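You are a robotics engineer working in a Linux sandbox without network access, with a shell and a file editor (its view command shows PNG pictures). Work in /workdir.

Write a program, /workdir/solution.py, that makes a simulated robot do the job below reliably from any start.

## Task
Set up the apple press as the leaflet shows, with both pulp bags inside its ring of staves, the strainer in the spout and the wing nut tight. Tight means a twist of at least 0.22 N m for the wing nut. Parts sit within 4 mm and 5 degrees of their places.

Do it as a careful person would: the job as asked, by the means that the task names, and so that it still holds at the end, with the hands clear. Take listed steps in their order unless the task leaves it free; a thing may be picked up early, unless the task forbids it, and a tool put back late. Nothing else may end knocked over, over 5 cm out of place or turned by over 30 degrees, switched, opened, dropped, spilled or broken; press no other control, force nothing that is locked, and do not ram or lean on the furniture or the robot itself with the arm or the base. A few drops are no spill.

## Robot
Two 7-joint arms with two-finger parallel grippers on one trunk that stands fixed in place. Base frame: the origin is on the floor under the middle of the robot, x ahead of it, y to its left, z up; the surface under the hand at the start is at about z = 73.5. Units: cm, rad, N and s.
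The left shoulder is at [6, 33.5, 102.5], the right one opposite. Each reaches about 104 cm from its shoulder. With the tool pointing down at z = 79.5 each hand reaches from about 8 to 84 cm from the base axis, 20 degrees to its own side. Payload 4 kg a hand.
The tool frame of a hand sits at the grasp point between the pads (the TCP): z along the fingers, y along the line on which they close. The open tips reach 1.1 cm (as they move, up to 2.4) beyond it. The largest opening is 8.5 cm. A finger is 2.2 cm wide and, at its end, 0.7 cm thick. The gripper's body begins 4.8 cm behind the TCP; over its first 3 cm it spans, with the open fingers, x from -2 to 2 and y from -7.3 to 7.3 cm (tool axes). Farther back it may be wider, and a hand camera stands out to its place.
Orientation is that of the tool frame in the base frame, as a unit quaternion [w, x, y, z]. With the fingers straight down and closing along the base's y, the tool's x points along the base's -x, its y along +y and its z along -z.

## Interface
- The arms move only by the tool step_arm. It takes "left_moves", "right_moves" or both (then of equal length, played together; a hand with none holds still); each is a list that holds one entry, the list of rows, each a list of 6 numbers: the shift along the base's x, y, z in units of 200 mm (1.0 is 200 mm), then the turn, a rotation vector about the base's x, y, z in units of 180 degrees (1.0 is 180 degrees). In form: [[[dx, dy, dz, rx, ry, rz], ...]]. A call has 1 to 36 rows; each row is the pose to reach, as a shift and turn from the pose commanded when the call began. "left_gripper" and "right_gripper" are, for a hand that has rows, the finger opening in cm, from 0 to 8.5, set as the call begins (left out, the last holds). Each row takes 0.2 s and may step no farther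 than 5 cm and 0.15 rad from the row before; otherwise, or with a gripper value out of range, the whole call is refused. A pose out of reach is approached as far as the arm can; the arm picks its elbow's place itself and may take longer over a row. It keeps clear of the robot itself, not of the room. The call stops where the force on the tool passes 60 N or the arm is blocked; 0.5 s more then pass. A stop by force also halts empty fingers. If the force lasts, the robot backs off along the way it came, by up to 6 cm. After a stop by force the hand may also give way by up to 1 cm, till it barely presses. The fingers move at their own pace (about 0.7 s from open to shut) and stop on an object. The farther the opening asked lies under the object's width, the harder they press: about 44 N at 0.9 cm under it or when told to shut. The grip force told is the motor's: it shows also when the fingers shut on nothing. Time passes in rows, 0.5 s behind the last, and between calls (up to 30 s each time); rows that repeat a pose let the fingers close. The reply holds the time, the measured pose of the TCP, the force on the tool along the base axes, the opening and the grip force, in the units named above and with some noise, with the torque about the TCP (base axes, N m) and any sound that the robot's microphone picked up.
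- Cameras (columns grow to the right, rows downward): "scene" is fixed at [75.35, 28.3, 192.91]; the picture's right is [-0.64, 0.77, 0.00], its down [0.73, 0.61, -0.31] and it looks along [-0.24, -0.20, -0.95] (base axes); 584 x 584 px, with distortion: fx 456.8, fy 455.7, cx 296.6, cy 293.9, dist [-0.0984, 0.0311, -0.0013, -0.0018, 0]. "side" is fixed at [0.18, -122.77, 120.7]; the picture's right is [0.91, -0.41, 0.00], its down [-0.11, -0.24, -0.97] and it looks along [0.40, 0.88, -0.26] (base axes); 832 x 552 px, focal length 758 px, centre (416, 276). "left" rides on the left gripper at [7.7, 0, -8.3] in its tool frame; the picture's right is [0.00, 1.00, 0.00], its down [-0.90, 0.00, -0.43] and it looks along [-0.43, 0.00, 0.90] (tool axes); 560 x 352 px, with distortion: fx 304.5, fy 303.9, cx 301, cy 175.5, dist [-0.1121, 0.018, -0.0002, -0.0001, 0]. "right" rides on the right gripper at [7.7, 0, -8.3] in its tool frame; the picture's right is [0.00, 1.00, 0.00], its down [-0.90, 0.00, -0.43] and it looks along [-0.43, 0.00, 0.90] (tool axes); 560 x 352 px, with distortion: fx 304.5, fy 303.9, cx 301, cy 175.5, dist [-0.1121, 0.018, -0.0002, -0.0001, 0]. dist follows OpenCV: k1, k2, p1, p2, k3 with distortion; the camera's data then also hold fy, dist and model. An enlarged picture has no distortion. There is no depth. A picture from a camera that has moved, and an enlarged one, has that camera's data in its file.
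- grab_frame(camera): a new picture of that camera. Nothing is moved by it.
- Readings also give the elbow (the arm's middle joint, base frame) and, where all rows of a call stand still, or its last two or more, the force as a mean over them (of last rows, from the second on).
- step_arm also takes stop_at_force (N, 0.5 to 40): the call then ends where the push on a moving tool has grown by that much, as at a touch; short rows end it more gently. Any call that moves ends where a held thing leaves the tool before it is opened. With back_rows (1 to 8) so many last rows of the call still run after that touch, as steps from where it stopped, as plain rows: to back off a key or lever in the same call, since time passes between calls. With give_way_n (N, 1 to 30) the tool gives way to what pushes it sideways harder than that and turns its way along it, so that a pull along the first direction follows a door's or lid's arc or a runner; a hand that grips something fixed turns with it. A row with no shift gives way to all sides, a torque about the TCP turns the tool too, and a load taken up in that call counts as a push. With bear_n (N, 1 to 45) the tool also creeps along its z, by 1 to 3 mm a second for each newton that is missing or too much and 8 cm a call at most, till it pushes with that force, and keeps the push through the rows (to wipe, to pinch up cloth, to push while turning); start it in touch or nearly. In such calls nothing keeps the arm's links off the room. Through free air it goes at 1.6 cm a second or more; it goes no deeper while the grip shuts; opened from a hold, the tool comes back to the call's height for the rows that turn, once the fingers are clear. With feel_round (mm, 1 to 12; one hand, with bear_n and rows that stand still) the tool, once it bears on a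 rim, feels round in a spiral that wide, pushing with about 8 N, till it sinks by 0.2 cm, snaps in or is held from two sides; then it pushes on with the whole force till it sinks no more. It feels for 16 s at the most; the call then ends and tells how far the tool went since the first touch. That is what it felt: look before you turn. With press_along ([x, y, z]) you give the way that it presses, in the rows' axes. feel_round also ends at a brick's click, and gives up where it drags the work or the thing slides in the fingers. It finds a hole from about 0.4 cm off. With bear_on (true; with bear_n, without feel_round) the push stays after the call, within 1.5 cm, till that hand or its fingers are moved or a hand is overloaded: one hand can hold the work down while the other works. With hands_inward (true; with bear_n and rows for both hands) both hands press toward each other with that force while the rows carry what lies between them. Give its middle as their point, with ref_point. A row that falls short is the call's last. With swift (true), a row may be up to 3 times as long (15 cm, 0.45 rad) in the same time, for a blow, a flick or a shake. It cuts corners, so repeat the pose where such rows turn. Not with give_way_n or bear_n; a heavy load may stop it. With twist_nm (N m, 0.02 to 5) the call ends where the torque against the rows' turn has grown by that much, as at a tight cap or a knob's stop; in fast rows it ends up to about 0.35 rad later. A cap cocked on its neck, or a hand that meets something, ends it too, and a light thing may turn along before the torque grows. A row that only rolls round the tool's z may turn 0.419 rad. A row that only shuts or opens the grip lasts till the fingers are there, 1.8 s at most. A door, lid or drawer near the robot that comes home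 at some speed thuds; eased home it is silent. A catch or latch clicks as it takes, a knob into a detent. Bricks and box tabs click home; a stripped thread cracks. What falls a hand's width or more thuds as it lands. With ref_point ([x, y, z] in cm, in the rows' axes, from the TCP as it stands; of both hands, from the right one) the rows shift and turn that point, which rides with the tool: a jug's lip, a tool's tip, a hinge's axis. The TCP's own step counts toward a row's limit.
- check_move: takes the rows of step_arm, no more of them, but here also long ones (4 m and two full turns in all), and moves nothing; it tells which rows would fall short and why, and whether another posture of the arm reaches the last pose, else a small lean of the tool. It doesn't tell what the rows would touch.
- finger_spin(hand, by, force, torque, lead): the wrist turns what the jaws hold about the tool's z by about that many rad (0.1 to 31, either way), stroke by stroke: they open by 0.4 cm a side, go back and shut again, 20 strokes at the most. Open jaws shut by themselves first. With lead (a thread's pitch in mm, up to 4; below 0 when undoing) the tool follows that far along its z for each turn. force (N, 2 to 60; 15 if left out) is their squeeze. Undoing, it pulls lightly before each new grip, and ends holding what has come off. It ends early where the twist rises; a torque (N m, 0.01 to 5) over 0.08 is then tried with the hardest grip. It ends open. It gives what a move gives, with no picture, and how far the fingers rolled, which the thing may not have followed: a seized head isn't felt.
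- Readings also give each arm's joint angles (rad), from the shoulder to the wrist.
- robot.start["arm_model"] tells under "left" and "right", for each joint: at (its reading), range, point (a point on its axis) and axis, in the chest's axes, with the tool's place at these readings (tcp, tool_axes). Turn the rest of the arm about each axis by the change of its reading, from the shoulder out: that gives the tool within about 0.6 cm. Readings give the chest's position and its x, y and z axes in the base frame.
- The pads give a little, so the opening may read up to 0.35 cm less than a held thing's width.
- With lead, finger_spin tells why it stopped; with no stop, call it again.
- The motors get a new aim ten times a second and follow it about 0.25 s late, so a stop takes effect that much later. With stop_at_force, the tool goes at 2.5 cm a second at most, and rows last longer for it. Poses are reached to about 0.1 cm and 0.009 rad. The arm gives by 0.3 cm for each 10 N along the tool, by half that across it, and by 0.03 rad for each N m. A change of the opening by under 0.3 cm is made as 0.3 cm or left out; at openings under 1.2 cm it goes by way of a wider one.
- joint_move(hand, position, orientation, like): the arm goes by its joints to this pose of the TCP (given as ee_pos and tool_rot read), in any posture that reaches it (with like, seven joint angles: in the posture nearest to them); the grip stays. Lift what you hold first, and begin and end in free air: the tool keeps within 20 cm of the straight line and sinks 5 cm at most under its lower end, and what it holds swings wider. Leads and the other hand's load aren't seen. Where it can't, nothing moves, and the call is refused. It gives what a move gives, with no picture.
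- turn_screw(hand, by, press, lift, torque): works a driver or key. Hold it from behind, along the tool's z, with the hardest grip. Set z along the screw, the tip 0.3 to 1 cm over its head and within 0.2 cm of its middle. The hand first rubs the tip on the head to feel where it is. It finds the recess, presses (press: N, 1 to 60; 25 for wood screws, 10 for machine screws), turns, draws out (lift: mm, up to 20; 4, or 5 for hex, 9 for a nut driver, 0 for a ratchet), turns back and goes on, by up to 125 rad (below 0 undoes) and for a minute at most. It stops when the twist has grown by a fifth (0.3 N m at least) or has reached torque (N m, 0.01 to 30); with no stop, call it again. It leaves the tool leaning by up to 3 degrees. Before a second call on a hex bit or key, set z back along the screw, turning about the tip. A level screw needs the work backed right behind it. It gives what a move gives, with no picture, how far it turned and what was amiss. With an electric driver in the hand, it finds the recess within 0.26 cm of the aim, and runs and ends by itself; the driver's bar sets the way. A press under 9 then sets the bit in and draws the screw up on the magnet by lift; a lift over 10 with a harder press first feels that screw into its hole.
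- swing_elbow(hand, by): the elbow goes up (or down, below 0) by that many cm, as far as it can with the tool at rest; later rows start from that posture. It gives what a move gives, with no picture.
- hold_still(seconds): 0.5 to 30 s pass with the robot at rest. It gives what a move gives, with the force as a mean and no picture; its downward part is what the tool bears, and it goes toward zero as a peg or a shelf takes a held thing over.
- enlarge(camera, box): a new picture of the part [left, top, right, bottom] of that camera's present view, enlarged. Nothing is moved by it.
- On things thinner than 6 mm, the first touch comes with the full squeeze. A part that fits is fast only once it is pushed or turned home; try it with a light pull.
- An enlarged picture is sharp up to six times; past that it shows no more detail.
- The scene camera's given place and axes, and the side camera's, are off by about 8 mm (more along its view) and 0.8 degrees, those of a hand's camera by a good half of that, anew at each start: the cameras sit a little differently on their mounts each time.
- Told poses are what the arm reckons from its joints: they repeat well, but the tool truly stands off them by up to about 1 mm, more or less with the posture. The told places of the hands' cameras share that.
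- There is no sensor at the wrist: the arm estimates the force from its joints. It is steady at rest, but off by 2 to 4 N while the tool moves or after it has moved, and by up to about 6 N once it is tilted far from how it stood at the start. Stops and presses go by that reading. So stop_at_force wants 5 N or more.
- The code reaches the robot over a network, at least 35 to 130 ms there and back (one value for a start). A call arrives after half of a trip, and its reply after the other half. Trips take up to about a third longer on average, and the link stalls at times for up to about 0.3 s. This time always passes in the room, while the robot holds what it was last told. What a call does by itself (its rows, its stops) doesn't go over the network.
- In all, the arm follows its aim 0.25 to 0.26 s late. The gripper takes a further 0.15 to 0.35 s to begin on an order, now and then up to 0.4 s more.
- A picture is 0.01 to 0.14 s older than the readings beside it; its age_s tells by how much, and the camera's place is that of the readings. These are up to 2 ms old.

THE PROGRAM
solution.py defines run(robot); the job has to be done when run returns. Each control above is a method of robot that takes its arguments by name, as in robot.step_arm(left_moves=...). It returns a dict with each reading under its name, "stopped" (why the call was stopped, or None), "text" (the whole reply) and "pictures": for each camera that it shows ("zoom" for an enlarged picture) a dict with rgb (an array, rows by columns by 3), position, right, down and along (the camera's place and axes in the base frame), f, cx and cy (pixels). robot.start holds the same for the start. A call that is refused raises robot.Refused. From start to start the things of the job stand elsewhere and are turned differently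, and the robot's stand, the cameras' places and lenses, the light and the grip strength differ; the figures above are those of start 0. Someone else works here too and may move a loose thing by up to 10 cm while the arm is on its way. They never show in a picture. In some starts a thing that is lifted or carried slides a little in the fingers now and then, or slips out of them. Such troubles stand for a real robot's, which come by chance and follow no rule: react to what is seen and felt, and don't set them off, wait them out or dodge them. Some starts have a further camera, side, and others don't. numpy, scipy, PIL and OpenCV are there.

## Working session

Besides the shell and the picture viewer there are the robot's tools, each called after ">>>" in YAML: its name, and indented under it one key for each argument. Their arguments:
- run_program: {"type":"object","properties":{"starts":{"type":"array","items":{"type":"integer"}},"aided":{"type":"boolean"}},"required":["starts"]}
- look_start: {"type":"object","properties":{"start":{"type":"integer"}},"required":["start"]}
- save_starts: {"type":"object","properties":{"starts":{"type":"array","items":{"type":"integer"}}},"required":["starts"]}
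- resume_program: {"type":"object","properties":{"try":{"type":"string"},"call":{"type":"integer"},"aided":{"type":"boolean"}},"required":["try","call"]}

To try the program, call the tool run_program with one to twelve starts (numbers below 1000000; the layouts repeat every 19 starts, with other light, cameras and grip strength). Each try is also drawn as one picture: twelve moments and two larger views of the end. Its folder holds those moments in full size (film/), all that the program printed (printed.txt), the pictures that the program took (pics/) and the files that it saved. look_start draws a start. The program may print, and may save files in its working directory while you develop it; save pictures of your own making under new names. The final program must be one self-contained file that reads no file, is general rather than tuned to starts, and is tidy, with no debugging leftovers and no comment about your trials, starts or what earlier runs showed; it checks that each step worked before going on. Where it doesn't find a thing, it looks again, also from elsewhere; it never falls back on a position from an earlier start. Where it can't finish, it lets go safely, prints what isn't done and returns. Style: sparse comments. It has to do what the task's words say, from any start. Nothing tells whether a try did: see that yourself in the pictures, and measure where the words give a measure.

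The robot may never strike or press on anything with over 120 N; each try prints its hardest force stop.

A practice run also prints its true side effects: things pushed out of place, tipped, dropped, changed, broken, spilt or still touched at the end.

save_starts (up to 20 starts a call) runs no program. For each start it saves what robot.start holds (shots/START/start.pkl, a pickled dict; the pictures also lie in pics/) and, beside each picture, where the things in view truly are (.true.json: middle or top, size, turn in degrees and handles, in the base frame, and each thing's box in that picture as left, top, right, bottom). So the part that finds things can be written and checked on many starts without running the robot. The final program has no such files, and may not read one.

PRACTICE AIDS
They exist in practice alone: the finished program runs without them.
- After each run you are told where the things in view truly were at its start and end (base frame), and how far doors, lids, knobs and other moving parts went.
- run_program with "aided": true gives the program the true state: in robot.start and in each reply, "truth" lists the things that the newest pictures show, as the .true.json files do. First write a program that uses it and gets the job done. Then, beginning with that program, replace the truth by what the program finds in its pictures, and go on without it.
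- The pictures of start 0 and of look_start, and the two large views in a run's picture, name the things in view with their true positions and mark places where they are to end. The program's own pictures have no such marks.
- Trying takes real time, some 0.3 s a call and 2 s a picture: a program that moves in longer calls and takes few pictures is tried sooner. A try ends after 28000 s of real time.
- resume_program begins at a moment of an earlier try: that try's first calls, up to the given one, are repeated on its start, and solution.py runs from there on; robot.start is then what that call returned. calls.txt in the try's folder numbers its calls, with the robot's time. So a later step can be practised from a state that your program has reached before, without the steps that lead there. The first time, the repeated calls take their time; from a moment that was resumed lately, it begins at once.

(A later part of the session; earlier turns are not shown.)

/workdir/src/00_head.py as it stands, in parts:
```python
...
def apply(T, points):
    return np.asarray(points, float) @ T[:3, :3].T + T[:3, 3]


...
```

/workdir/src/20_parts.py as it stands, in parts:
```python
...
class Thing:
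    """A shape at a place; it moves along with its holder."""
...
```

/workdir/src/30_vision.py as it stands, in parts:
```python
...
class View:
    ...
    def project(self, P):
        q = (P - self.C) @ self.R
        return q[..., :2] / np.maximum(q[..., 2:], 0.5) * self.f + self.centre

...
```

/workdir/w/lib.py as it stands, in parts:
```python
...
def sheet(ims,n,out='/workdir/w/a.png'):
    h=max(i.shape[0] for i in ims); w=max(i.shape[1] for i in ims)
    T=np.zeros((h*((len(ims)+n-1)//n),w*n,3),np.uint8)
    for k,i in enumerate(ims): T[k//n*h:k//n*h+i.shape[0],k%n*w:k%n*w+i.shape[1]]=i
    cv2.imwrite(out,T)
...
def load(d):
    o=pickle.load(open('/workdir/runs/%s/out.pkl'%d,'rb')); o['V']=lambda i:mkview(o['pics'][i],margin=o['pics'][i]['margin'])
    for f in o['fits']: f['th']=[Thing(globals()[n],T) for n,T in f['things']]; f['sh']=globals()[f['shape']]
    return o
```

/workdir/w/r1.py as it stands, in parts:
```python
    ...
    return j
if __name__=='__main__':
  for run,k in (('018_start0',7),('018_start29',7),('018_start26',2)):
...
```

>>> run_program:
  starts: [38,39,40,41,42,43,44,45,46,47,48,49]
  aided: true

```text
start 38: the program ran to its end; ended at 805 s after 357 calls; force stops 0; side effects: bp nut was dropped, not set down; bp hoop was dropped, not set down; bp plate was dropped, not set down; bp pulp2 was dropped, not set down; picture: runs/019_start38/film.png
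truly, at the start (base frame, cm): apple press pan middle [54.5, 2.1, 83.4], turned -90.0 degrees; beech stave middle [46.2, 31.7, 79.6], turned 6.0 degrees; beech stave middle [51.5, 32.3, 79.6], turned 6.0 degrees; beech stave middle [56.9, 32.9, 79.6], turned 6.0 degrees; beech stave middle [46.8, 26.5, 79.6], turned 6.0 degrees; beech stave middle [52.1, 27.1, 79.6], turned 6.0 degrees; beech stave middle [57.5, 27.7, 79.6], turned 6.0 degrees; beech stave middle [34.9, -14.0, 79.6], turned 1.0 degrees; beech stave middle [40.3, -13.9, 79.6], turned 1.0 degrees; beech stave middle [45.7, -13.8, 79.6], turned 1.0 degrees; beech stave middle [35.0, -19.2, 79.6], turned 1.0 degrees; beech stave middle [40.4, -19.1, 79.6], turned 1.0 degrees; beech stave middle [45.8, -19.0, 79.6], turned 1.0 degrees; apple pulp bag middle [34.2, 8.1, 76.5], turned 154.0 degrees; apple pulp bag middle [33.6, 53.8, 76.5], turned 16.0 degrees; spout strainer middle [34.6, 27.8, 75.8], turned -95.0 degrees
truly, at the end (base frame, cm): apple press pan middle [54.5, 2.1, 83.4], turned -90.0 degrees; beech stave middle [46.2, 31.7, 79.6], turned 6.0 degrees; beech stave middle [61.5, 3.6, 84.0], turned -75.0 degrees; beech stave middle [61.5, 0.6, 84.0], turned -105.0 degrees; beech stave middle [48.9, 13.5, 74.1], turned 161.0 degrees; beech stave middle [52.2, 27.1, 79.6], turned 5.0 degrees; beech stave middle [57.4, 27.7, 79.6], turned 7.0 degrees; beech stave middle [34.9, -14.0, 79.6], turned 1.0 degrees; beech stave middle [40.3, -13.9, 79.6], turned 1.0 degrees; beech stave middle [60.0, -2.2, 84.0], turned -135.0 degrees; beech stave middle [35.0, -19.2, 79.6], turned 1.0 degrees; beech stave middle [40.4, -19.1, 79.6], turned 1.0 degrees; beech stave middle [45.9, -19.0, 79.6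], turned 3.0 degrees; apple pulp bag middle [33.0, 11.5, 76.5], turned 109.0 degrees; apple pulp bag middle [35.8, 51.3, 76.5], turned 20.0 degrees; spout strainer middle [45.2, 14.2, 73.6], turned -95.0 degrees
done

start 39: the program ran to its end; ended at 712 s after 328 calls; force stops 0; side effects: bp block on the floor; picture: runs/019_start39/film.png
truly, at the start (base frame, cm): apple press pan middle [55.6, 8.3, 83.4], turned -89.0 degrees; beech stave middle [49.2, 37.0, 79.6], turned -10.0 degrees; beech stave middle [54.5, 36.1, 79.6], turned -10.0 degrees; beech stave middle [59.8, 35.2, 79.6], turned -10.0 degrees; beech stave middle [48.3, 31.9, 79.6], turned -10.0 degrees; beech stave middle [53.6, 31.0, 79.6], turned -10.0 degrees; beech stave middle [59.0, 30.1, 79.6], turned -10.0 degrees; beech stave middle [46.8, -8.7, 79.6], turned -5.0 degrees; beech stave middle [52.2, -9.2, 79.6], turned -5.0 degrees; beech stave middle [57.5, -9.6, 79.6], turned -5.0 degrees; beech stave middle [46.3, -13.9, 79.6], turned -5.0 degrees; beech stave middle [51.7, -14.4, 79.6], turned -5.0 degrees; beech stave middle [57.1, -14.8, 79.6], turned -5.0 degrees; apple pulp bag middle [74.4, 44.7, 76.5], turned 99.0 degrees; apple pulp bag middle [77.5, 31.7, 76.5], turned 54.0 degrees; spout strainer middle [37.0, 34.1, 75.8], turned -78.0 degrees
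truly, at the end (base frame, cm): apple press pan middle [55.6, 8.3, 83.4], turned -89.0 degrees; beech stave middle [49.2, 37.0, 79.6], turned -10.0 degrees; beech stave middle [54.5, 36.1, 79.6], turned -10.0 degrees; beech stave middle [59.9, 35.2, 79.6], turned -9.0 degrees; beech stave middle [48.3, 31.9, 79.6], turned -10.0 degrees; beech stave middle [53.7, 31.0, 79.6], turned -12.0 degrees; beech stave middle [62.6, 6.8, 84.0], turned -104.0 degrees; beech stave middle [46.8, -8.8, 79.6], turned -5.0 degrees; beech stave middle [62.6, 9.9, 84.0], turned -74.0 degrees; beech stave middle [71.3, 9.1, 74.1], turned 1.0 degrees; beech stave middle [46.3, -13.9, 79.6], turned -5.0 degrees; beech stave middle [51.7, -14.4, 79.6], turned -5.0 degrees; beech stave middle [61.1, 4.1, 84.0], turned 46.0 degrees; apple pulp bag middle [74.3, 45.3, 76.5], turned 99.0 degrees; apple pulp bag middle [77.5, 40.5, 75.5], turned -169.0 degrees; spout strainer middle [-11.9, 16.0, 4.7], turned -88.0 degrees
done

start 40: the program ran to its end; ended at 777 s after 352 calls; force stops 0; side effects: bp nut was dropped, not set down; bp hoop was dropped, not set down; bp plate was dropped, not set down; bp pulp2 was dropped, not set down; bp pulp1 was dropped, not set down; picture: runs/019_start40/film.png
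truly, at the start (base frame, cm): apple press pan middle [53.0, 4.7, 83.4], turned -97.0 degrees; beech stave middle [49.4, 26.2, 79.6], turned -1.0 degrees; beech stave middle [54.8, 26.0, 79.6], turned -1.0 degrees; beech stave middle [60.2, 25.9, 79.6], turned -1.0 degrees; beech stave middle [49.3, 21.0, 79.6], turned -1.0 degrees; beech stave middle [54.7, 20.8, 79.6], turned -1.0 degrees; beech stave middle [60.1, 20.7, 79.6], turned -1.0 degrees; beech stave middle [38.8, -12.5, 79.6], turned 2.0 degrees; beech stave middle [44.2, -12.3, 79.6], turned 2.0 degrees; beech stave middle [49.6, -12.2, 79.6], turned 2.0 degrees; beech stave middle [39.0, -17.7, 79.6], turned 2.0 degrees; beech stave middle [44.4, -17.5, 79.6], turned 2.0 degrees; beech stave middle [49.8, -17.4, 79.6], turned 2.0 degrees; apple pulp bag middle [30.9, 35.7, 76.5], turned -60.0 degrees; apple pulp bag middle [44.6, 45.8, 76.5], turned 163.0 degrees; spout strainer middle [41.1, 28.3, 75.8], turned -93.0 degrees
truly, at the end (base frame, cm): apple press pan middle [53.0, 4.7, 83.4], turned -97.0 degrees; beech stave middle [49.4, 26.2, 79.6], turned -1.0 degrees; beech stave middle [54.8, 26.0, 79.6], turned -1.0 degrees; beech stave middle [60.2, 25.9, 79.6], turned -1.0 degrees; beech stave middle [49.3, 21.0, 79.6], turned -1.0 degrees; beech stave middle [54.3, 3.1, 82.4], turned -122.0 degrees; beech stave middle [60.2, 5.5, 84.0], turned -82.0 degrees; beech stave middle [38.7, -12.6, 79.6], turned 2.0 degrees; beech stave middle [54.8, -16.2, 74.1], turned 6.0 degrees; beech stave middle [53.5, 1.2, 81.0], turned -144.0 degrees; beech stave middle [38.9, -17.8, 79.6], turned 2.0 degrees; beech stave middle [57.9, -0.1, 84.0], turned -142.0 degrees; beech stave middle [59.8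, 2.4, 84.0], turned -112.0 degrees; apple pulp bag middle [28.5, 32.5, 76.5], turned -55.0 degrees; apple pulp bag middle [47.8, 52.1, 76.5], turned 178.0 degrees; spout strainer middle [41.1, 28.3, 75.8], turned -93.0 degrees
done

start 41: the program ran to its end; ended at 803 s after 355 calls; force stops 0; side effects: bp nut on the floor; bp pulp2 was dropped, not set down; bp hoop was dropped, not set down; bp nut was dropped, not set down; bp plate was dropped, not set down; picture: runs/019_start41/film.png
truly, at the start (base frame, cm): apple press pan middle [55.5, 10.6, 83.4], turned -94.0 degrees; beech stave middle [53.9, 32.7, 79.6], turned 12.0 degrees; beech stave middle [59.2, 33.9, 79.6], turned 12.0 degrees; beech stave middle [64.5, 35.0, 79.6], turned 12.0 degrees; beech stave middle [55.1, 27.6, 79.6], turned 12.0 degrees; beech stave middle [60.3, 28.8, 79.6], turned 12.0 degrees; beech stave middle [65.6, 29.9, 79.6], turned 12.0 degrees; beech stave middle [54.3, -6.6, 79.6], turned 7.0 degrees; beech stave middle [59.6, -6.0, 79.6], turned 7.0 degrees; beech stave middle [65.0, -5.3, 79.6], turned 7.0 degrees; beech stave middle [54.9, -11.8, 79.6], turned 7.0 degrees; beech stave middle [60.2, -11.1, 79.6], turned 7.0 degrees; beech stave middle [65.6, -10.5, 79.6], turned 7.0 degrees; apple pulp bag middle [65.9, 44.7, 76.5], turned 102.0 degrees; apple pulp bag middle [54.3, 46.6, 76.5], turned -47.0 degrees; spout strainer middle [43.1, 36.0, 75.8], turned -128.0 degrees
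truly, at the end (base frame, cm): apple press pan middle [55.5, 10.6, 83.4], turned -94.0 degrees; beech stave middle [54.7, 1.8, 81.1], turned -35.0 degrees; beech stave middle [60.6, 6.0, 84.0], turned -139.0 degrees; beech stave middle [62.3, 8.5, 84.0], turned -109.0 degrees; beech stave middle [62.5, 11.6, 84.0], turned -79.0 degrees; beech stave middle [60.3, 28.9, 79.6], turned 12.0 degrees; beech stave middle [65.6, 30.0, 79.6], turned 13.0 degrees; beech stave middle [54.2, -6.5, 79.6], turned 8.0 degrees; beech stave middle [59.5, -5.8, 79.6], turned 7.0 degrees; beech stave middle [71.8, -1.4, 74.1], turned -119.0 degrees; beech stave middle [54.8, -11.6, 79.6], turned 8.0 degrees; beech stave middle [60.2, -11.0, 79.6], turned 8.0 degrees; beech stave middle [65.5, -10.3, 79.6], turned 8.0 degrees; apple pulp bag middle [72.0, 49.0, 75.5], turned -12.0 degrees; apple pulp bag middle [51.7, 40.1, 75.5], turned 20.0 degrees; spout strainer middle [43.1, 36.0, 75.8], turned -126.0 degrees
done

start 42: the program ran to its end; ended at 137 s after 52 calls; force stops 0; side effects: none; picture: runs/019_start42/film.png
truly, at the start (base frame, cm): apple press pan middle [50.0, 12.5, 83.4], turned -91.0 degrees; beech stave middle [52.6, 37.2, 79.6], turned 21.0 degrees; beech stave middle [57.7, 39.1, 79.6], turned 21.0 degrees; beech stave middle [62.7, 41.0, 79.6], turned 21.0 degrees; beech stave middle [54.5, 32.3, 79.6], turned 21.0 degrees; beech stave middle [59.5, 34.2, 79.6], turned 21.0 degrees; beech stave middle [64.6, 36.1, 79.6], turned 21.0 degrees; beech stave middle [51.1, -2.8, 79.6], turned -1.0 degrees; beech stave middle [56.5, -2.8, 79.6], turned -1.0 degrees; beech stave middle [61.9, -2.9, 79.6], turned -1.0 degrees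; beech stave middle [51.0, -8.0, 79.6], turned -1.0 degrees; beech stave middle [56.4, -8.0, 79.6], turned -1.0 degrees; beech stave middle [61.8, -8.1, 79.6], turned -1.0 degrees; apple pulp bag middle [35.8, 51.4, 76.5], turned 0.0 degrees; apple pulp bag middle [41.0, 63.9, 76.5], turned 38.0 degrees; spout strainer middle [42.7, 34.4, 75.8], turned -100.0 degrees
truly, at the end (base frame, cm): apple press pan middle [50.0, 12.5, 83.4], turned -91.0 degrees; beech stave middle [52.6, 37.2, 79.6], turned 21.0 degrees; beech stave middle [57.7, 39.1, 79.6], turned 21.0 degrees; beech stave middle [62.7, 41.0, 79.6], turned 21.0 degrees; beech stave middle [54.5, 32.3, 79.6], turned 21.0 degrees; beech stave middle [59.5, 34.2, 79.6], turned 21.0 degrees; beech stave middle [64.6, 36.1, 79.6], turned 21.0 degrees; beech stave middle [51.1, -2.8, 79.6], turned -1.0 degrees; beech stave middle [56.5, -2.8, 79.6], turned -1.0 degrees; beech stave middle [61.9, -2.9, 79.6], turned -1.0 degrees; beech stave middle [51.0, -8.0, 79.6], turned -1.0 degrees; beech stave middle [56.4, -8.0, 79.6], turned -1.0 degrees; beech stave middle [61.8, -8.1, 79.6], turned -1.0 degrees; apple pulp bag middle [35.8, 51.4, 76.5], turned 0.0 degrees; apple pulp bag middle [41.0, 63.9, 76.5], turned 38.0 degrees; spout strainer middle [42.7, 34.4, 75.8], turned -100.0 degrees
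FAILED Trouble('no camera gets a view of the place')

start 43: the program ran to its end; ended at 739 s after 344 calls; force stops 0; side effects: bp plate was dropped, not set down; bp nut was dropped, not set down; bp hoop was dropped, not set down; bp pulp2 was dropped, not set down; picture: runs/019_start43/film.png
truly, at the start (base frame, cm): apple press pan middle [45.6, 14.6, 83.4], turned -176.0 degrees; beech stave middle [38.3, 38.7, 79.6], turned 4.0 degrees; beech stave middle [43.7, 39.1, 79.6], turned 4.0 degrees; beech stave middle [49.1, 39.5, 79.6], turned 4.0 degrees; beech stave middle [38.7, 33.5, 79.6], turned 4.0 degrees; beech stave middle [44.1, 33.9, 79.6], turned 4.0 degrees; beech stave middle [49.5, 34.3, 79.6], turned 4.0 degrees; beech stave middle [46.3, -3.0, 79.6], turned -5.0 degrees; beech stave middle [51.7, -3.5, 79.6], turned -5.0 degrees; beech stave middle [57.1, -4.0, 79.6], turned -5.0 degrees; beech stave middle [45.8, -8.2, 79.6], turned -5.0 degrees; beech stave middle [51.2, -8.7, 79.6], turned -5.0 degrees; beech stave middle [56.6, -9.2, 79.6], turned -5.0 degrees; apple pulp bag middle [27.4, 46.0, 76.5], turned -92.0 degrees; apple pulp bag middle [35.6, 67.0, 76.5], turned 75.0 degrees; spout strainer middle [29.1, 30.9, 75.8], turned -99.0 degrees
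truly, at the end (base frame, cm): apple press pan middle [45.6, 14.6, 83.4], turned -176.0 degrees; beech stave middle [38.3, 38.7, 79.6], turned 4.0 degrees; beech stave middle [43.7, 39.1, 79.6], turned 4.0 degrees; beech stave middle [50.3, 9.5, 84.0], turned -130.0 degrees; beech stave middle [38.7, 33.5, 79.6], turned 4.0 degrees; beech stave middle [44.1, 33.9, 79.6], turned 4.0 degrees; beech stave middle [49.5, 34.3, 79.6], turned 4.0 degrees; beech stave middle [41.2, -1.2, 74.6], turned -44.0 degrees; beech stave middle [47.7, 7.7, 84.0], turned 19.0 degrees; beech stave middle [57.1, -4.0, 79.6], turned -7.0 degrees; beech stave middle [45.8, -8.2, 79.6], turned -5.0 degrees; beech stave middle [51.2, -8.7, 79.6], turned -5.0 degrees; beech stave middle [51.6, 12.3, 84.0], turned 79.0 degrees; apple pulp bag middle [48.4, 13.5, 81.5], turned 4.0 degrees; apple pulp bag middle [50.3, 67.2, 75.5], turned -160.0 degrees; spout strainer middle [29.0, 30.9, 75.8], turned -99.0 degrees
done

start 44: the program ran to its end; ended at 621 s after 304 calls; force stops 0; side effects: bp pulp1 on the floor; bp nut was dropped, not set down; bp pulp1 was dropped, not set down; bp pulp2 was dropped, not set down; bp hoop was dropped, not set down; picture: runs/019_start44/film.png
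truly, at the start (base frame, cm): apple press pan middle [52.3, 3.1, 83.4], turned -83.0 degrees; beech stave middle [55.6, 26.5, 79.6], turned -11.0 degrees; beech stave middle [60.9, 25.5, 79.6], turned -11.0 degrees; beech stave middle [66.3, 24.5, 79.6], turned -11.0 degrees; beech stave middle [54.7, 21.4, 79.6], turned -11.0 degrees; beech stave middle [60.0, 20.4, 79.6], turned -11.0 degrees; beech stave middle [65.3, 19.4, 79.6], turned -11.0 degrees; beech stave middle [50.0, -16.8, 79.6], turned 7.0 degrees; beech stave middle [55.3, -16.1, 79.6], turned 7.0 degrees; beech stave middle [60.7, -15.4, 79.6], turned 7.0 degrees; beech stave middle [50.7, -22.0, 79.6], turned 7.0 degrees; beech stave middle [56.0, -21.3, 79.6], turned 7.0 degrees; beech stave middle [61.4, -20.6, 79.6], turned 7.0 degrees; apple pulp bag middle [28.4, 5.1, 76.5], turned 126.0 degrees; apple pulp bag middle [34.7, 40.2, 76.5], turned 25.0 degrees; spout strainer middle [36.5, 29.5, 75.8], turned -97.0 degrees
truly, at the end (base frame, cm): apple press pan middle [52.3, 3.1, 83.4], turned -83.0 degrees; beech stave middle [55.6, 26.5, 79.6], turned -11.0 degrees; beech stave middle [60.9, 25.5, 79.6], turned -11.0 degrees; beech stave middle [66.3, 25.0, 79.6], turned -11.0 degrees; beech stave middle [54.7, 21.4, 79.6], turned -11.0 degrees; beech stave middle [60.0, 20.4, 79.6], turned -11.0 degrees; beech stave middle [66.2, 21.8, 80.2], turned -13.0 degrees; beech stave middle [50.0, -17.1, 79.6], turned 11.0 degrees; beech stave middle [55.4, -16.2, 79.6], turned 9.0 degrees; beech stave middle [60.7, -15.5, 79.6], turned 8.0 degrees; beech stave middle [50.8, -22.2, 79.6], turned 8.0 degrees; beech stave middle [56.1, -21.4, 79.6], turned 9.0 degrees; beech stave middle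 [61.5, -20.6, 79.6], turned 9.0 degrees; apple pulp bag middle [32.2, 25.5, 2.0], turned 6.0 degrees; apple pulp bag middle [47.6, 29.3, 75.5], turned -85.0 degrees; spout strainer middle [32.7, 27.8, 73.6], turned -8.0 degrees
done

start 45: the program ran to its end; ended at 802 s after 357 calls; force stops 0; side effects: bp nut on the floor; bp hoop was dropped, not set down; bp plate was dropped, not set down; bp nut was dropped, not set down; bp pulp2 was dropped, not set down; picture: runs/019_start45/film.png
truly, at the start (base frame, cm): apple press pan middle [67.5, 2.8, 83.4], turned -95.0 degrees; beech stave middle [67.7, 33.7, 79.6], turned -21.0 degrees; beech stave middle [72.7, 31.8, 79.6], turned -21.0 degrees; beech stave middle [77.7, 29.8, 79.6], turned -21.0 degrees; beech stave middle [65.8, 28.9, 79.6], turned -21.0 degrees; beech stave middle [70.8, 26.9, 79.6], turned -21.0 degrees; beech stave middle [75.8, 24.9, 79.6], turned -21.0 degrees; beech stave middle [64.2, -15.3, 79.6], turned -2.0 degrees; beech stave middle [69.6, -15.5, 79.6], turned -2.0 degrees; beech stave middle [75.0, -15.7, 79.6], turned -2.0 degrees; beech stave middle [64.0, -20.5, 79.6], turned -2.0 degrees; beech stave middle [69.4, -20.7, 79.6], turned -2.0 degrees; beech stave middle [74.8, -20.9, 79.6], turned -2.0 degrees; apple pulp bag middle [51.0, 37.1, 76.5], turned 95.0 degrees; apple pulp bag middle [56.8, 50.6, 76.5], turned -44.0 degrees; spout strainer middle [49.9, 21.2, 75.8], turned -96.0 degrees
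truly, at the end (base frame, cm): apple press pan middle [67.5, 2.8, 83.4], turned -95.0 degrees; beech stave middle [67.7, 33.7, 79.6], turned -21.0 degrees; beech stave middle [72.5, 31.3, 79.6], turned -21.0 degrees; beech stave middle [77.6, 29.3, 79.6], turned -21.0 degrees; beech stave middle [65.8, 28.9, 79.6], turned -21.0 degrees; beech stave middle [70.8, 26.9, 79.6], turned -21.0 degrees; beech stave middle [75.7, 24.5, 79.6], turned -21.0 degrees; beech stave middle [72.5, -1.9, 84.0], turned 40.0 degrees; beech stave middle [71.3, -17.7, 80.1], turned 6.0 degrees; beech stave middle [73.2, -16.1, 76.5], turned -5.0 degrees; beech stave middle [65.5, -22.7, 79.6], turned 7.0 degrees; beech stave middle [74.6, 3.8, 84.0], turned -80.0 degrees; beech stave middle [74.3, 0.7, 84.0], turned 70.0 degrees; apple pulp bag middle [51.0, 37.1, 76.5], turned 95.0 degrees; apple pulp bag middle [67.0, 10.4, 82.6], turned -50.0 degrees; spout strainer middle [54.1, 19.0, 73.6], turned 180.0 degrees
done

start 46: the program ran to its end; ended at 736 s after 339 calls; force stops 0; side effects: bp nut was dropped, not set down; bp plate was dropped, not set down; bp pulp2 was dropped, not set down; bp hoop was dropped, not set down; picture: runs/019_start46/film.png
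truly, at the start (base frame, cm): apple press pan middle [54.7, 4.0, 83.4], turned -94.0 degrees; beech stave middle [44.0, 25.5, 79.6], turned -5.0 degrees; beech stave middle [49.4, 25.1, 79.6], turned -5.0 degrees; beech stave middle [54.8, 24.7, 79.6], turned -5.0 degrees; beech stave middle [43.6, 20.4, 79.6], turned -5.0 degrees; beech stave middle [49.0, 19.9, 79.6], turned -5.0 degrees; beech stave middle [54.4, 19.5, 79.6], turned -5.0 degrees; beech stave middle [41.2, -18.3, 79.6], turned 8.0 degrees; beech stave middle [46.5, -17.6, 79.6], turned 8.0 degrees; beech stave middle [51.9, -16.8, 79.6], turned 8.0 degrees; beech stave middle [41.9, -23.5, 79.6], turned 8.0 degrees; beech stave middle [47.3, -22.7, 79.6], turned 8.0 degrees; beech stave middle [52.6, -21.9, 79.6], turned 8.0 degrees; apple pulp bag middle [75.5, 32.0, 76.5], turned 71.0 degrees; apple pulp bag middle [40.1, 45.5, 76.5], turned -20.0 degrees; spout strainer middle [33.3, 21.7, 75.8], turned -96.0 degrees
truly, at the end (base frame, cm): apple press pan middle [54.7, 4.0, 83.4], turned -94.0 degrees; beech stave middle [44.0, 25.5, 79.6], turned -5.0 degrees; beech stave middle [60.8, 19.4, 74.1], turned 7.0 degrees; beech stave middle [61.8, 5.0, 84.0], turned -79.0 degrees; beech stave middle [43.6, 20.4, 79.6], turned -5.0 degrees; beech stave middle [59.9, -0.7, 84.0], turned -139.0 degrees; beech stave middle [53.9, 19.5, 79.7], turned -5.0 degrees; beech stave middle [41.2, -18.4, 79.6], turned 9.0 degrees; beech stave middle [46.7, -17.6, 79.6], turned 8.0 degrees; beech stave middle [58.5, -8.3, 79.0], turned -44.0 degrees; beech stave middle [43.3, -24.3, 80.3], turned 9.0 degrees; beech stave middle [47.4, -22.7, 79.6], turned 9.0 degrees; beech stave middle [61.6, 2.0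, 84.0], turned -109.0 degrees; apple pulp bag middle [75.6, 32.1, 76.5], turned 71.0 degrees; apple pulp bag middle [41.4, 39.2, 76.5], turned 23.0 degrees; spout strainer middle [46.2, 7.6, 73.6], turned -95.0 degrees
done

start 47: the program ran to its end; ended at 759 s after 337 calls; force stops 0; side effects: bp nut on the floor; picture: runs/019_start47/film.png
truly, at the start (base frame, cm): apple press pan middle [60.9, -0.4, 83.4], turned -82.0 degrees; beech stave middle [61.8, 26.8, 79.6], turned -30.0 degrees; beech stave middle [66.5, 24.1, 79.6], turned -30.0 degrees; beech stave middle [71.2, 21.5, 79.6], turned -30.0 degrees; beech stave middle [59.2, 22.3, 79.6], turned -30.0 degrees; beech stave middle [63.9, 19.6, 79.6], turned -30.0 degrees; beech stave middle [68.6, 16.9, 79.6], turned -30.0 degrees; beech stave middle [50.6, -19.0, 79.6], turned -31.0 degrees; beech stave middle [55.2, -21.8, 79.6], turned -31.0 degrees; beech stave middle [59.8, -24.6, 79.6], turned -31.0 degrees; beech stave middle [47.9, -23.5, 79.6], turned -31.0 degrees; beech stave middle [52.5, -26.3, 79.6], turned -31.0 degrees; beech stave middle [57.1, -29.1, 79.6], turned -31.0 degrees; apple pulp bag middle [44.7, 31.5, 76.5], turned 57.0 degrees; apple pulp bag middle [52.9, 42.9, 76.5], turned -174.0 degrees; spout strainer middle [41.9, 16.4, 75.8], turned -98.0 degrees
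truly, at the end (base frame, cm): apple press pan middle [60.9, -0.4, 83.4], turned -82.0 degrees; beech stave middle [61.8, 26.8, 79.6], turned -30.0 degrees; beech stave middle [66.5, 24.1, 79.6], turned -30.0 degrees; beech stave middle [71.2, 21.5, 79.6], turned -29.0 degrees; beech stave middle [59.2, 22.3, 79.6], turned -30.0 degrees; beech stave middle [63.9, 19.6, 79.6], turned -30.0 degrees; beech stave middle [74.9, 6.0, 74.6], turned -113.0 degrees; beech stave middle [66.9, -3.9, 84.0], turned -128.0 degrees; beech stave middle [51.5, -19.5, 77.8], turned -33.0 degrees; beech stave middle [60.0, -24.2, 79.6], turned -32.0 degrees; beech stave middle [47.8, -23.4, 79.6], turned -32.0 degrees; beech stave middle [67.7, 2.0, 84.0], turned -67.0 degrees; beech stave middle [68.1, -1.0, 84.0], turned 83.0 degrees; apple pulp bag middle [44.7, 31.5, 76.5], turned 57.0 degrees; apple pulp bag middle [62.6, -3.2, 81.5], turned -82.0 degrees; spout strainer middle [41.9, 16.4, 75.8], turned -98.0 degrees
done

start 48: the program ran to its end; ended at 804 s after 351 calls; force stops 0; side effects: bp plate on the floor; bp hoop was dropped, not set down; bp plate was dropped, not set down; bp nut was dropped, not set down; bp pulp2 was dropped, not set down; picture: runs/019_start48/film.png
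truly, at the start (base frame, cm): apple press pan middle [51.0, 9.9, 83.4], turned -96.0 degrees; beech stave middle [44.8, 36.7, 79.6], turned 2.0 degrees; beech stave middle [50.2, 36.9, 79.6], turned 2.0 degrees; beech stave middle [55.6, 37.0, 79.6], turned 2.0 degrees; beech stave middle [44.9, 31.5, 79.6], turned 2.0 degrees; beech stave middle [50.3, 31.7, 79.6], turned 2.0 degrees; beech stave middle [55.7, 31.8, 79.6], turned 2.0 degrees; beech stave middle [48.6, -9.4, 79.6], turned -1.0 degrees; beech stave middle [54.0, -9.5, 79.6], turned -1.0 degrees; beech stave middle [59.4, -9.5, 79.6], turned -1.0 degrees; beech stave middle [48.5, -14.6, 79.6], turned -1.0 degrees; beech stave middle [53.9, -14.7, 79.6], turned -1.0 degrees; beech stave middle [59.3, -14.7, 79.6], turned -1.0 degrees; apple pulp bag middle [34.4, 46.6, 76.5], turned -125.0 degrees; apple pulp bag middle [40.0, 58.5, 76.5], turned -162.0 degrees; spout strainer middle [35.7, 35.5, 75.8], turned -85.0 degrees
truly, at the end (base frame, cm): apple press pan middle [51.0, 9.9, 83.4], turned -96.0 degrees; beech stave middle [39.8, 43.2, 74.1], turned -94.0 degrees; beech stave middle [56.0, 5.1, 84.0], turned 39.0 degrees; beech stave middle [57.8, 7.6, 84.0], turned -111.0 degrees; beech stave middle [58.1, 10.7, 84.0], turned -81.0 degrees; beech stave middle [48.5, 21.9, 74.1], turned 105.0 degrees; beech stave middle [59.2, 23.4, 74.1], turned -144.0 degrees; beech stave middle [48.8, -10.1, 79.6], turned 0.0 degrees; beech stave middle [54.2, -9.7, 79.6], turned 0.0 degrees; beech stave middle [68.0, -9.7, 74.1], turned 132.0 degrees; beech stave middle [48.8, -14.8, 79.6], turned 0.0 degrees; beech stave middle [54.2, -14.9, 79.6], turned 0.0 degrees; beech stave middle [59.6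, -14.9, 79.6], turned 0.0 degrees; apple pulp bag middle [52.0, 6.9, 81.5], turned -96.0 degrees; apple pulp bag middle [53.3, 43.1, 76.5], turned 87.0 degrees; spout strainer middle [37.4, 11.4, 73.6], turned -148.0 degrees
done

start 49: the program ran to its end; ended at 689 s after 319 calls; force stops 0; side effects: bp block on the floor; picture: runs/019_start49/film.png
truly, at the start (base frame, cm): apple press pan middle [63.1, 8.7, 83.4], turned 92.0 degrees; beech stave middle [70.6, 33.1, 79.6], turned -19.0 degrees; beech stave middle [75.7, 31.3, 79.6], turned -19.0 degrees; beech stave middle [80.8, 29.6, 79.6], turned -19.0 degrees; beech stave middle [68.9, 28.2, 79.6], turned -19.0 degrees; beech stave middle [74.0, 26.4, 79.6], turned -19.0 degrees; beech stave middle [79.1, 24.7, 79.6], turned -19.0 degrees; beech stave middle [62.1, -8.6, 79.6], turned -10.0 degrees; beech stave middle [67.4, -9.5, 79.6], turned -10.0 degrees; beech stave middle [72.7, -10.5, 79.6], turned -10.0 degrees; beech stave middle [61.2, -13.7, 79.6], turned -10.0 degrees; beech stave middle [66.5, -14.7, 79.6], turned -10.0 degrees; beech stave middle [71.8, -15.6, 79.6], turned -10.0 degrees; apple pulp bag middle [76.2, 49.9, 76.5], turned 163.0 degrees; apple pulp bag middle [55.1, 44.7, 76.5], turned -8.0 degrees; spout strainer middle [46.2, 28.6, 75.8], turned -93.0 degrees
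truly, at the end (base frame, cm): apple press pan middle [63.1, 8.7, 83.4], turned 92.0 degrees; beech stave middle [62.7, 23.2, 74.1], turned -77.0 degrees; beech stave middle [67.6, 10.4, 84.0], turned -73.0 degrees; beech stave middle [84.9, 28.1, 76.4], turned 160.0 degrees; beech stave middle [69.2, 29.0, 79.6], turned -20.0 degrees; beech stave middle [72.4, 19.2, 79.0], turned -4.0 degrees; beech stave middle [67.8, 7.3, 84.0], turned -103.0 degrees; beech stave middle [62.1, -8.6, 79.6], turned -10.0 degrees; beech stave middle [67.4, -9.5, 79.6], turned -10.0 degrees; beech stave middle [72.8, -10.4, 79.6], turned -9.0 degrees; beech stave middle [61.2, -13.7, 79.6], turned -10.0 degrees; beech stave middle [66.5, -14.7, 79.6], turned -10.0 degrees; beech stave middle [66.3, 4.6, 84.0], turned 47.0 degrees; apple pulp bag middle [76.2, 49.9, 76.5], turned 163.0 degrees; apple pulp bag middle [55.7, 25.6, 75.5], turned 112.0 degrees; spout strainer middle [49.7, 28.8, 74.6], turned -102.0 degrees
done
```

```bash
cd /workdir/w; tail -22 ../runs/019_start42/log.txt | grep -E "search|Error|Trouble" | cut -c1-170; grep -h "NATURAL\|TROUBLE\|REFUSED" ../runs/019_*/log.txt | cut -c1-100; cat > drops.py <<'E'
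from lib import *
import sys
def alldrops(pat='019_*'):
    out=[]
    for d in sorted(glob.glob('/workdir/runs/'+pat)):
        o=load(d.split('/')[-1])
        for k,dr in enumerate(o['extra'].get('drops',[])):
            dr.update(run=d[-2:],k=k,V=o['V'],sh=globals()[dr['shape']],th=[Thing(globals()[n],T) for n,T in dr['things']]); out.append(dr)
    return out
def crop(v,P,im=None,h=120):
    im=v.rgb[:,:,::-1] if im is None else im
    u=v.project(np.array(P)); im=cv2.copyMakeBorder(im,h*2,h*2,h*2,h*2,0); x,y=np.clip(u,-h,[560+h,352+h]).astype(int)+2*h
    return im[y-h:y+h,x-h:x+h].copy()
if __name__=='__main__':
    ims=[]
    for dr in alldrops():
        if dr['shape'] in sys.argv[1:]:
            v=dr['V'](dr['pics'][0]); im=crop(v,np.r_[apply(dr['last'],dr['sh'].middle)[:2],76.5])
            cv2.putText(im,'%s.%d %s h%.0f'%(dr['run'],dr['k'],dr['kind'][:3],dr['last'][2,3]-dr['start'][2,3]),(3,14),0,.5,(0,255,255),1); ims.append(im)
    sheet(ims,8)
E
python drops.py STAVE
```

```text
[52] search pulp bag [21] [('0.43', '(96.92 62.68 73.50 y17.5 t0.0)'), ('0.36', '(88.35 67.95 73.50 y96.5 t0.0)')]
    raise Trouble("no camera gets a view of the place")
<run_path>.Trouble: no camera gets a view of the place
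[208] joint_move REFUSED it found no way there; nothing moved
[290] joint_move REFUSED it found no way there; nothing moved
[111] NATURAL the pulp bag has been moved
[293] NATURAL the wing nut was missed
[303] NATURAL the hoop has been moved
[70] NATURAL the strainer has been moved
[88] joint_move REFUSED it found no way there; nothing moved
[274] joint_move REFUSED it found no way there; nothing moved
[280] NATURAL the block has been moved
[153] NATURAL the stave has been moved
[163] NATURAL the stave has been moved
[173] NATURAL the stave has been moved
[183] NATURAL the stave has been moved
[193] NATURAL the stave has been moved
[203] NATURAL the stave has been moved
[114] NATURAL the pulp bag has been moved
[152] joint_move REFUSED it found no way there; nothing moved
[105] TROUBLE no way to bring the pulp bag to its place
[69] NATURAL the strainer has been moved
[79] NATURAL the pulp bag has been moved
[134] joint_move REFUSED it found no way there; nothing moved
[172] joint_move REFUSED it found no way there; nothing moved
[106] TROUBLE no way to bring the pulp bag to its place
[281] NATURAL the wing nut has been moved
[292] NATURAL the hoop has been moved
```

View /workdir/w/a.png

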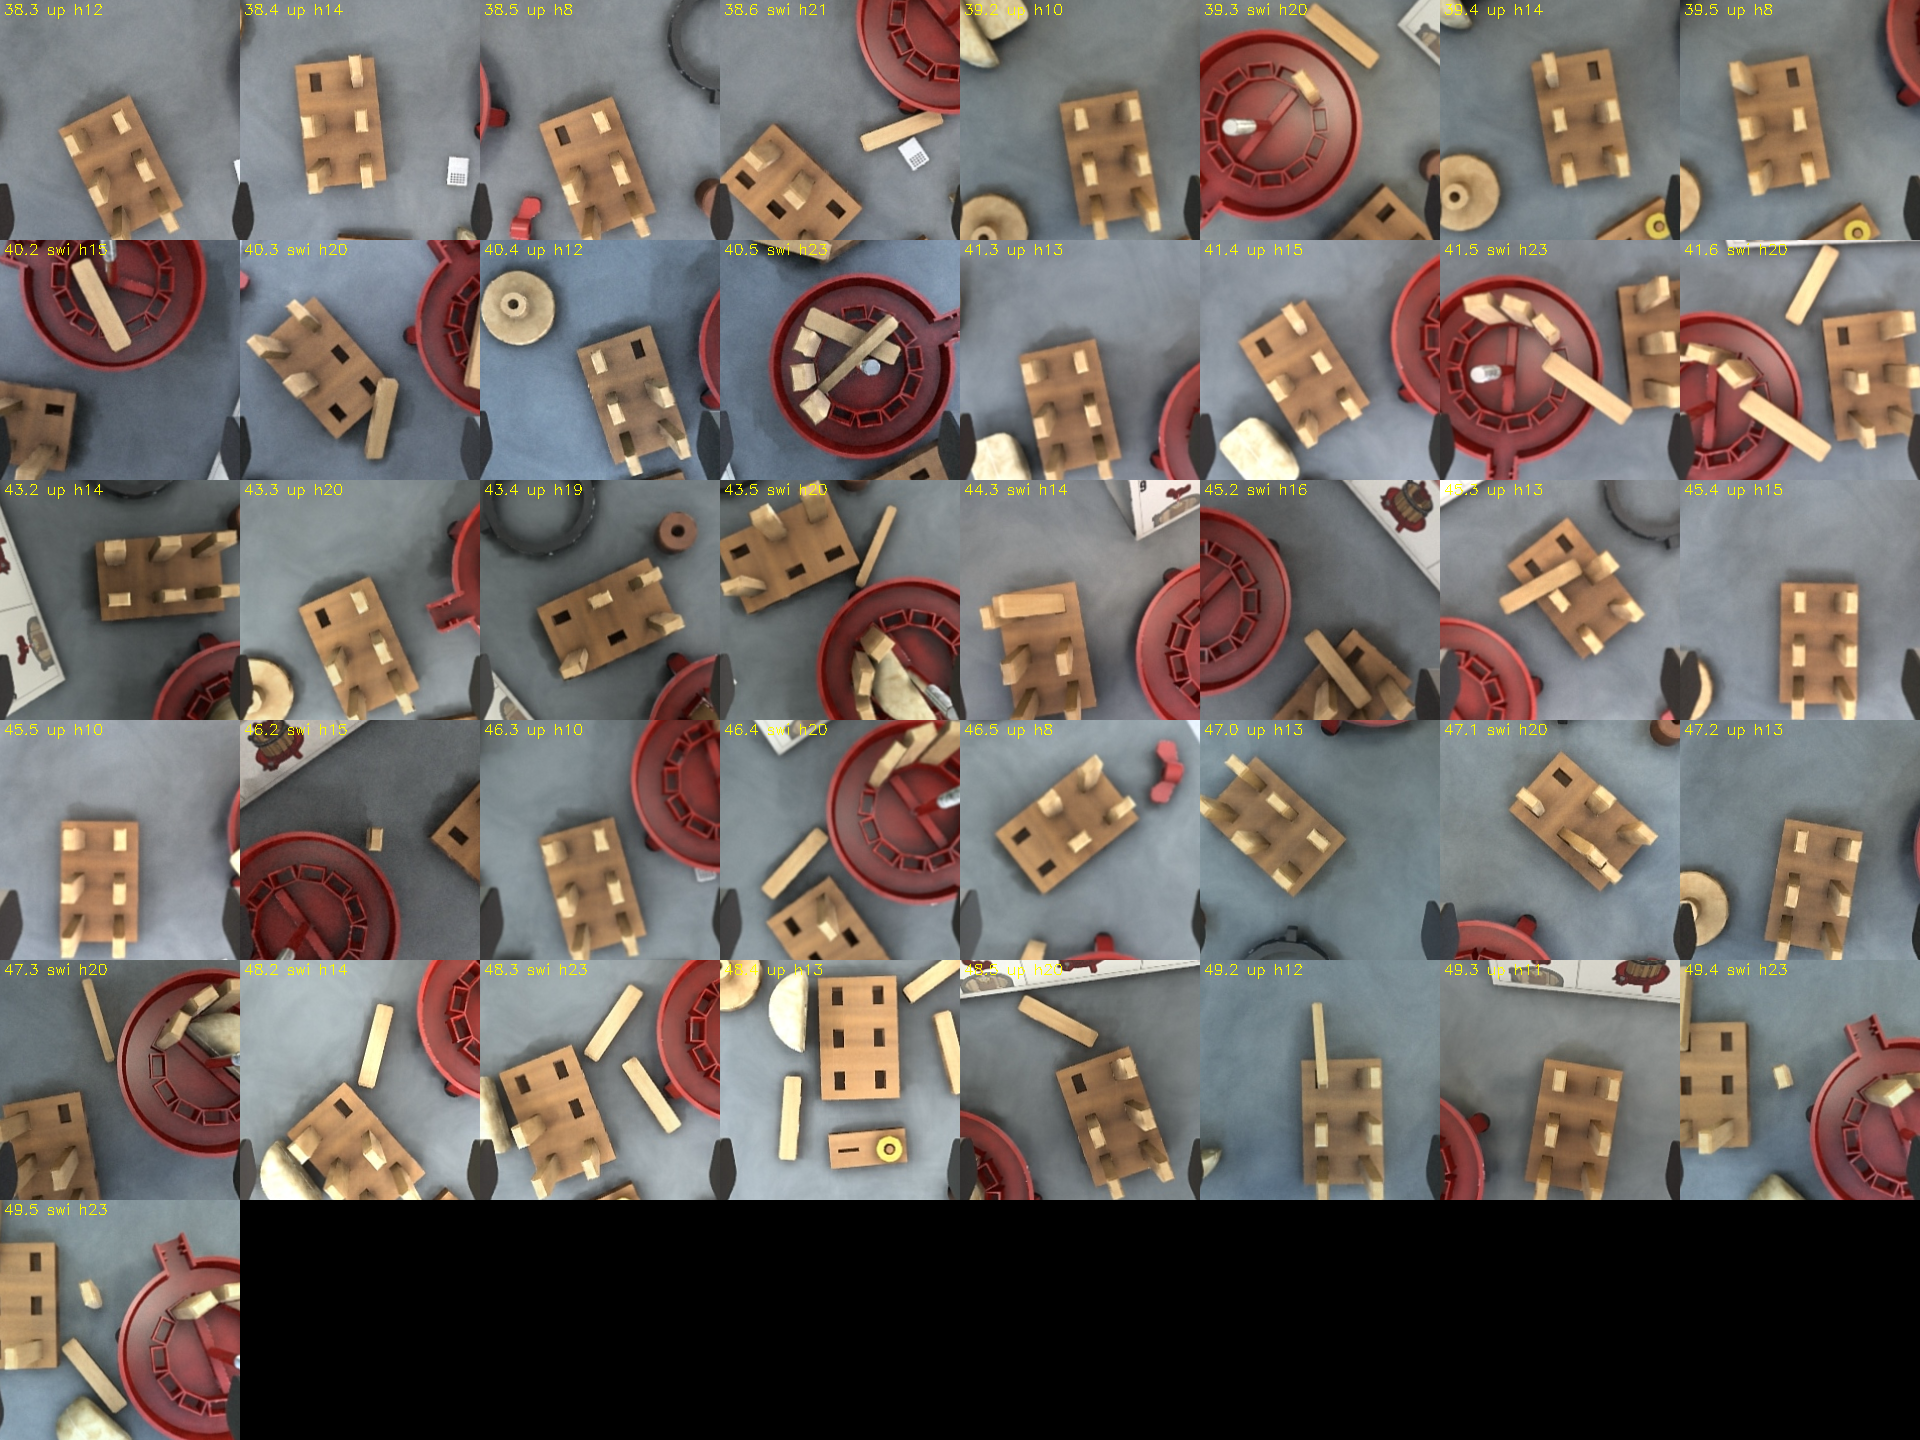

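```bash
cd /workdir/w && sed -i 's/sheet(ims,8)/sheet([cv2.resize(i,(192,192),interpolation=cv2.INTER_AREA) for i in ims],10)/; s/for dr in alldrops():$/for dr in sorted(alldrops(),key=lambda d:d["shape"]):/' drops.py && python drops.py STRAINER BAG WASHER BLOCK NUT HOOP PLATE
```

```text
(no output)
```

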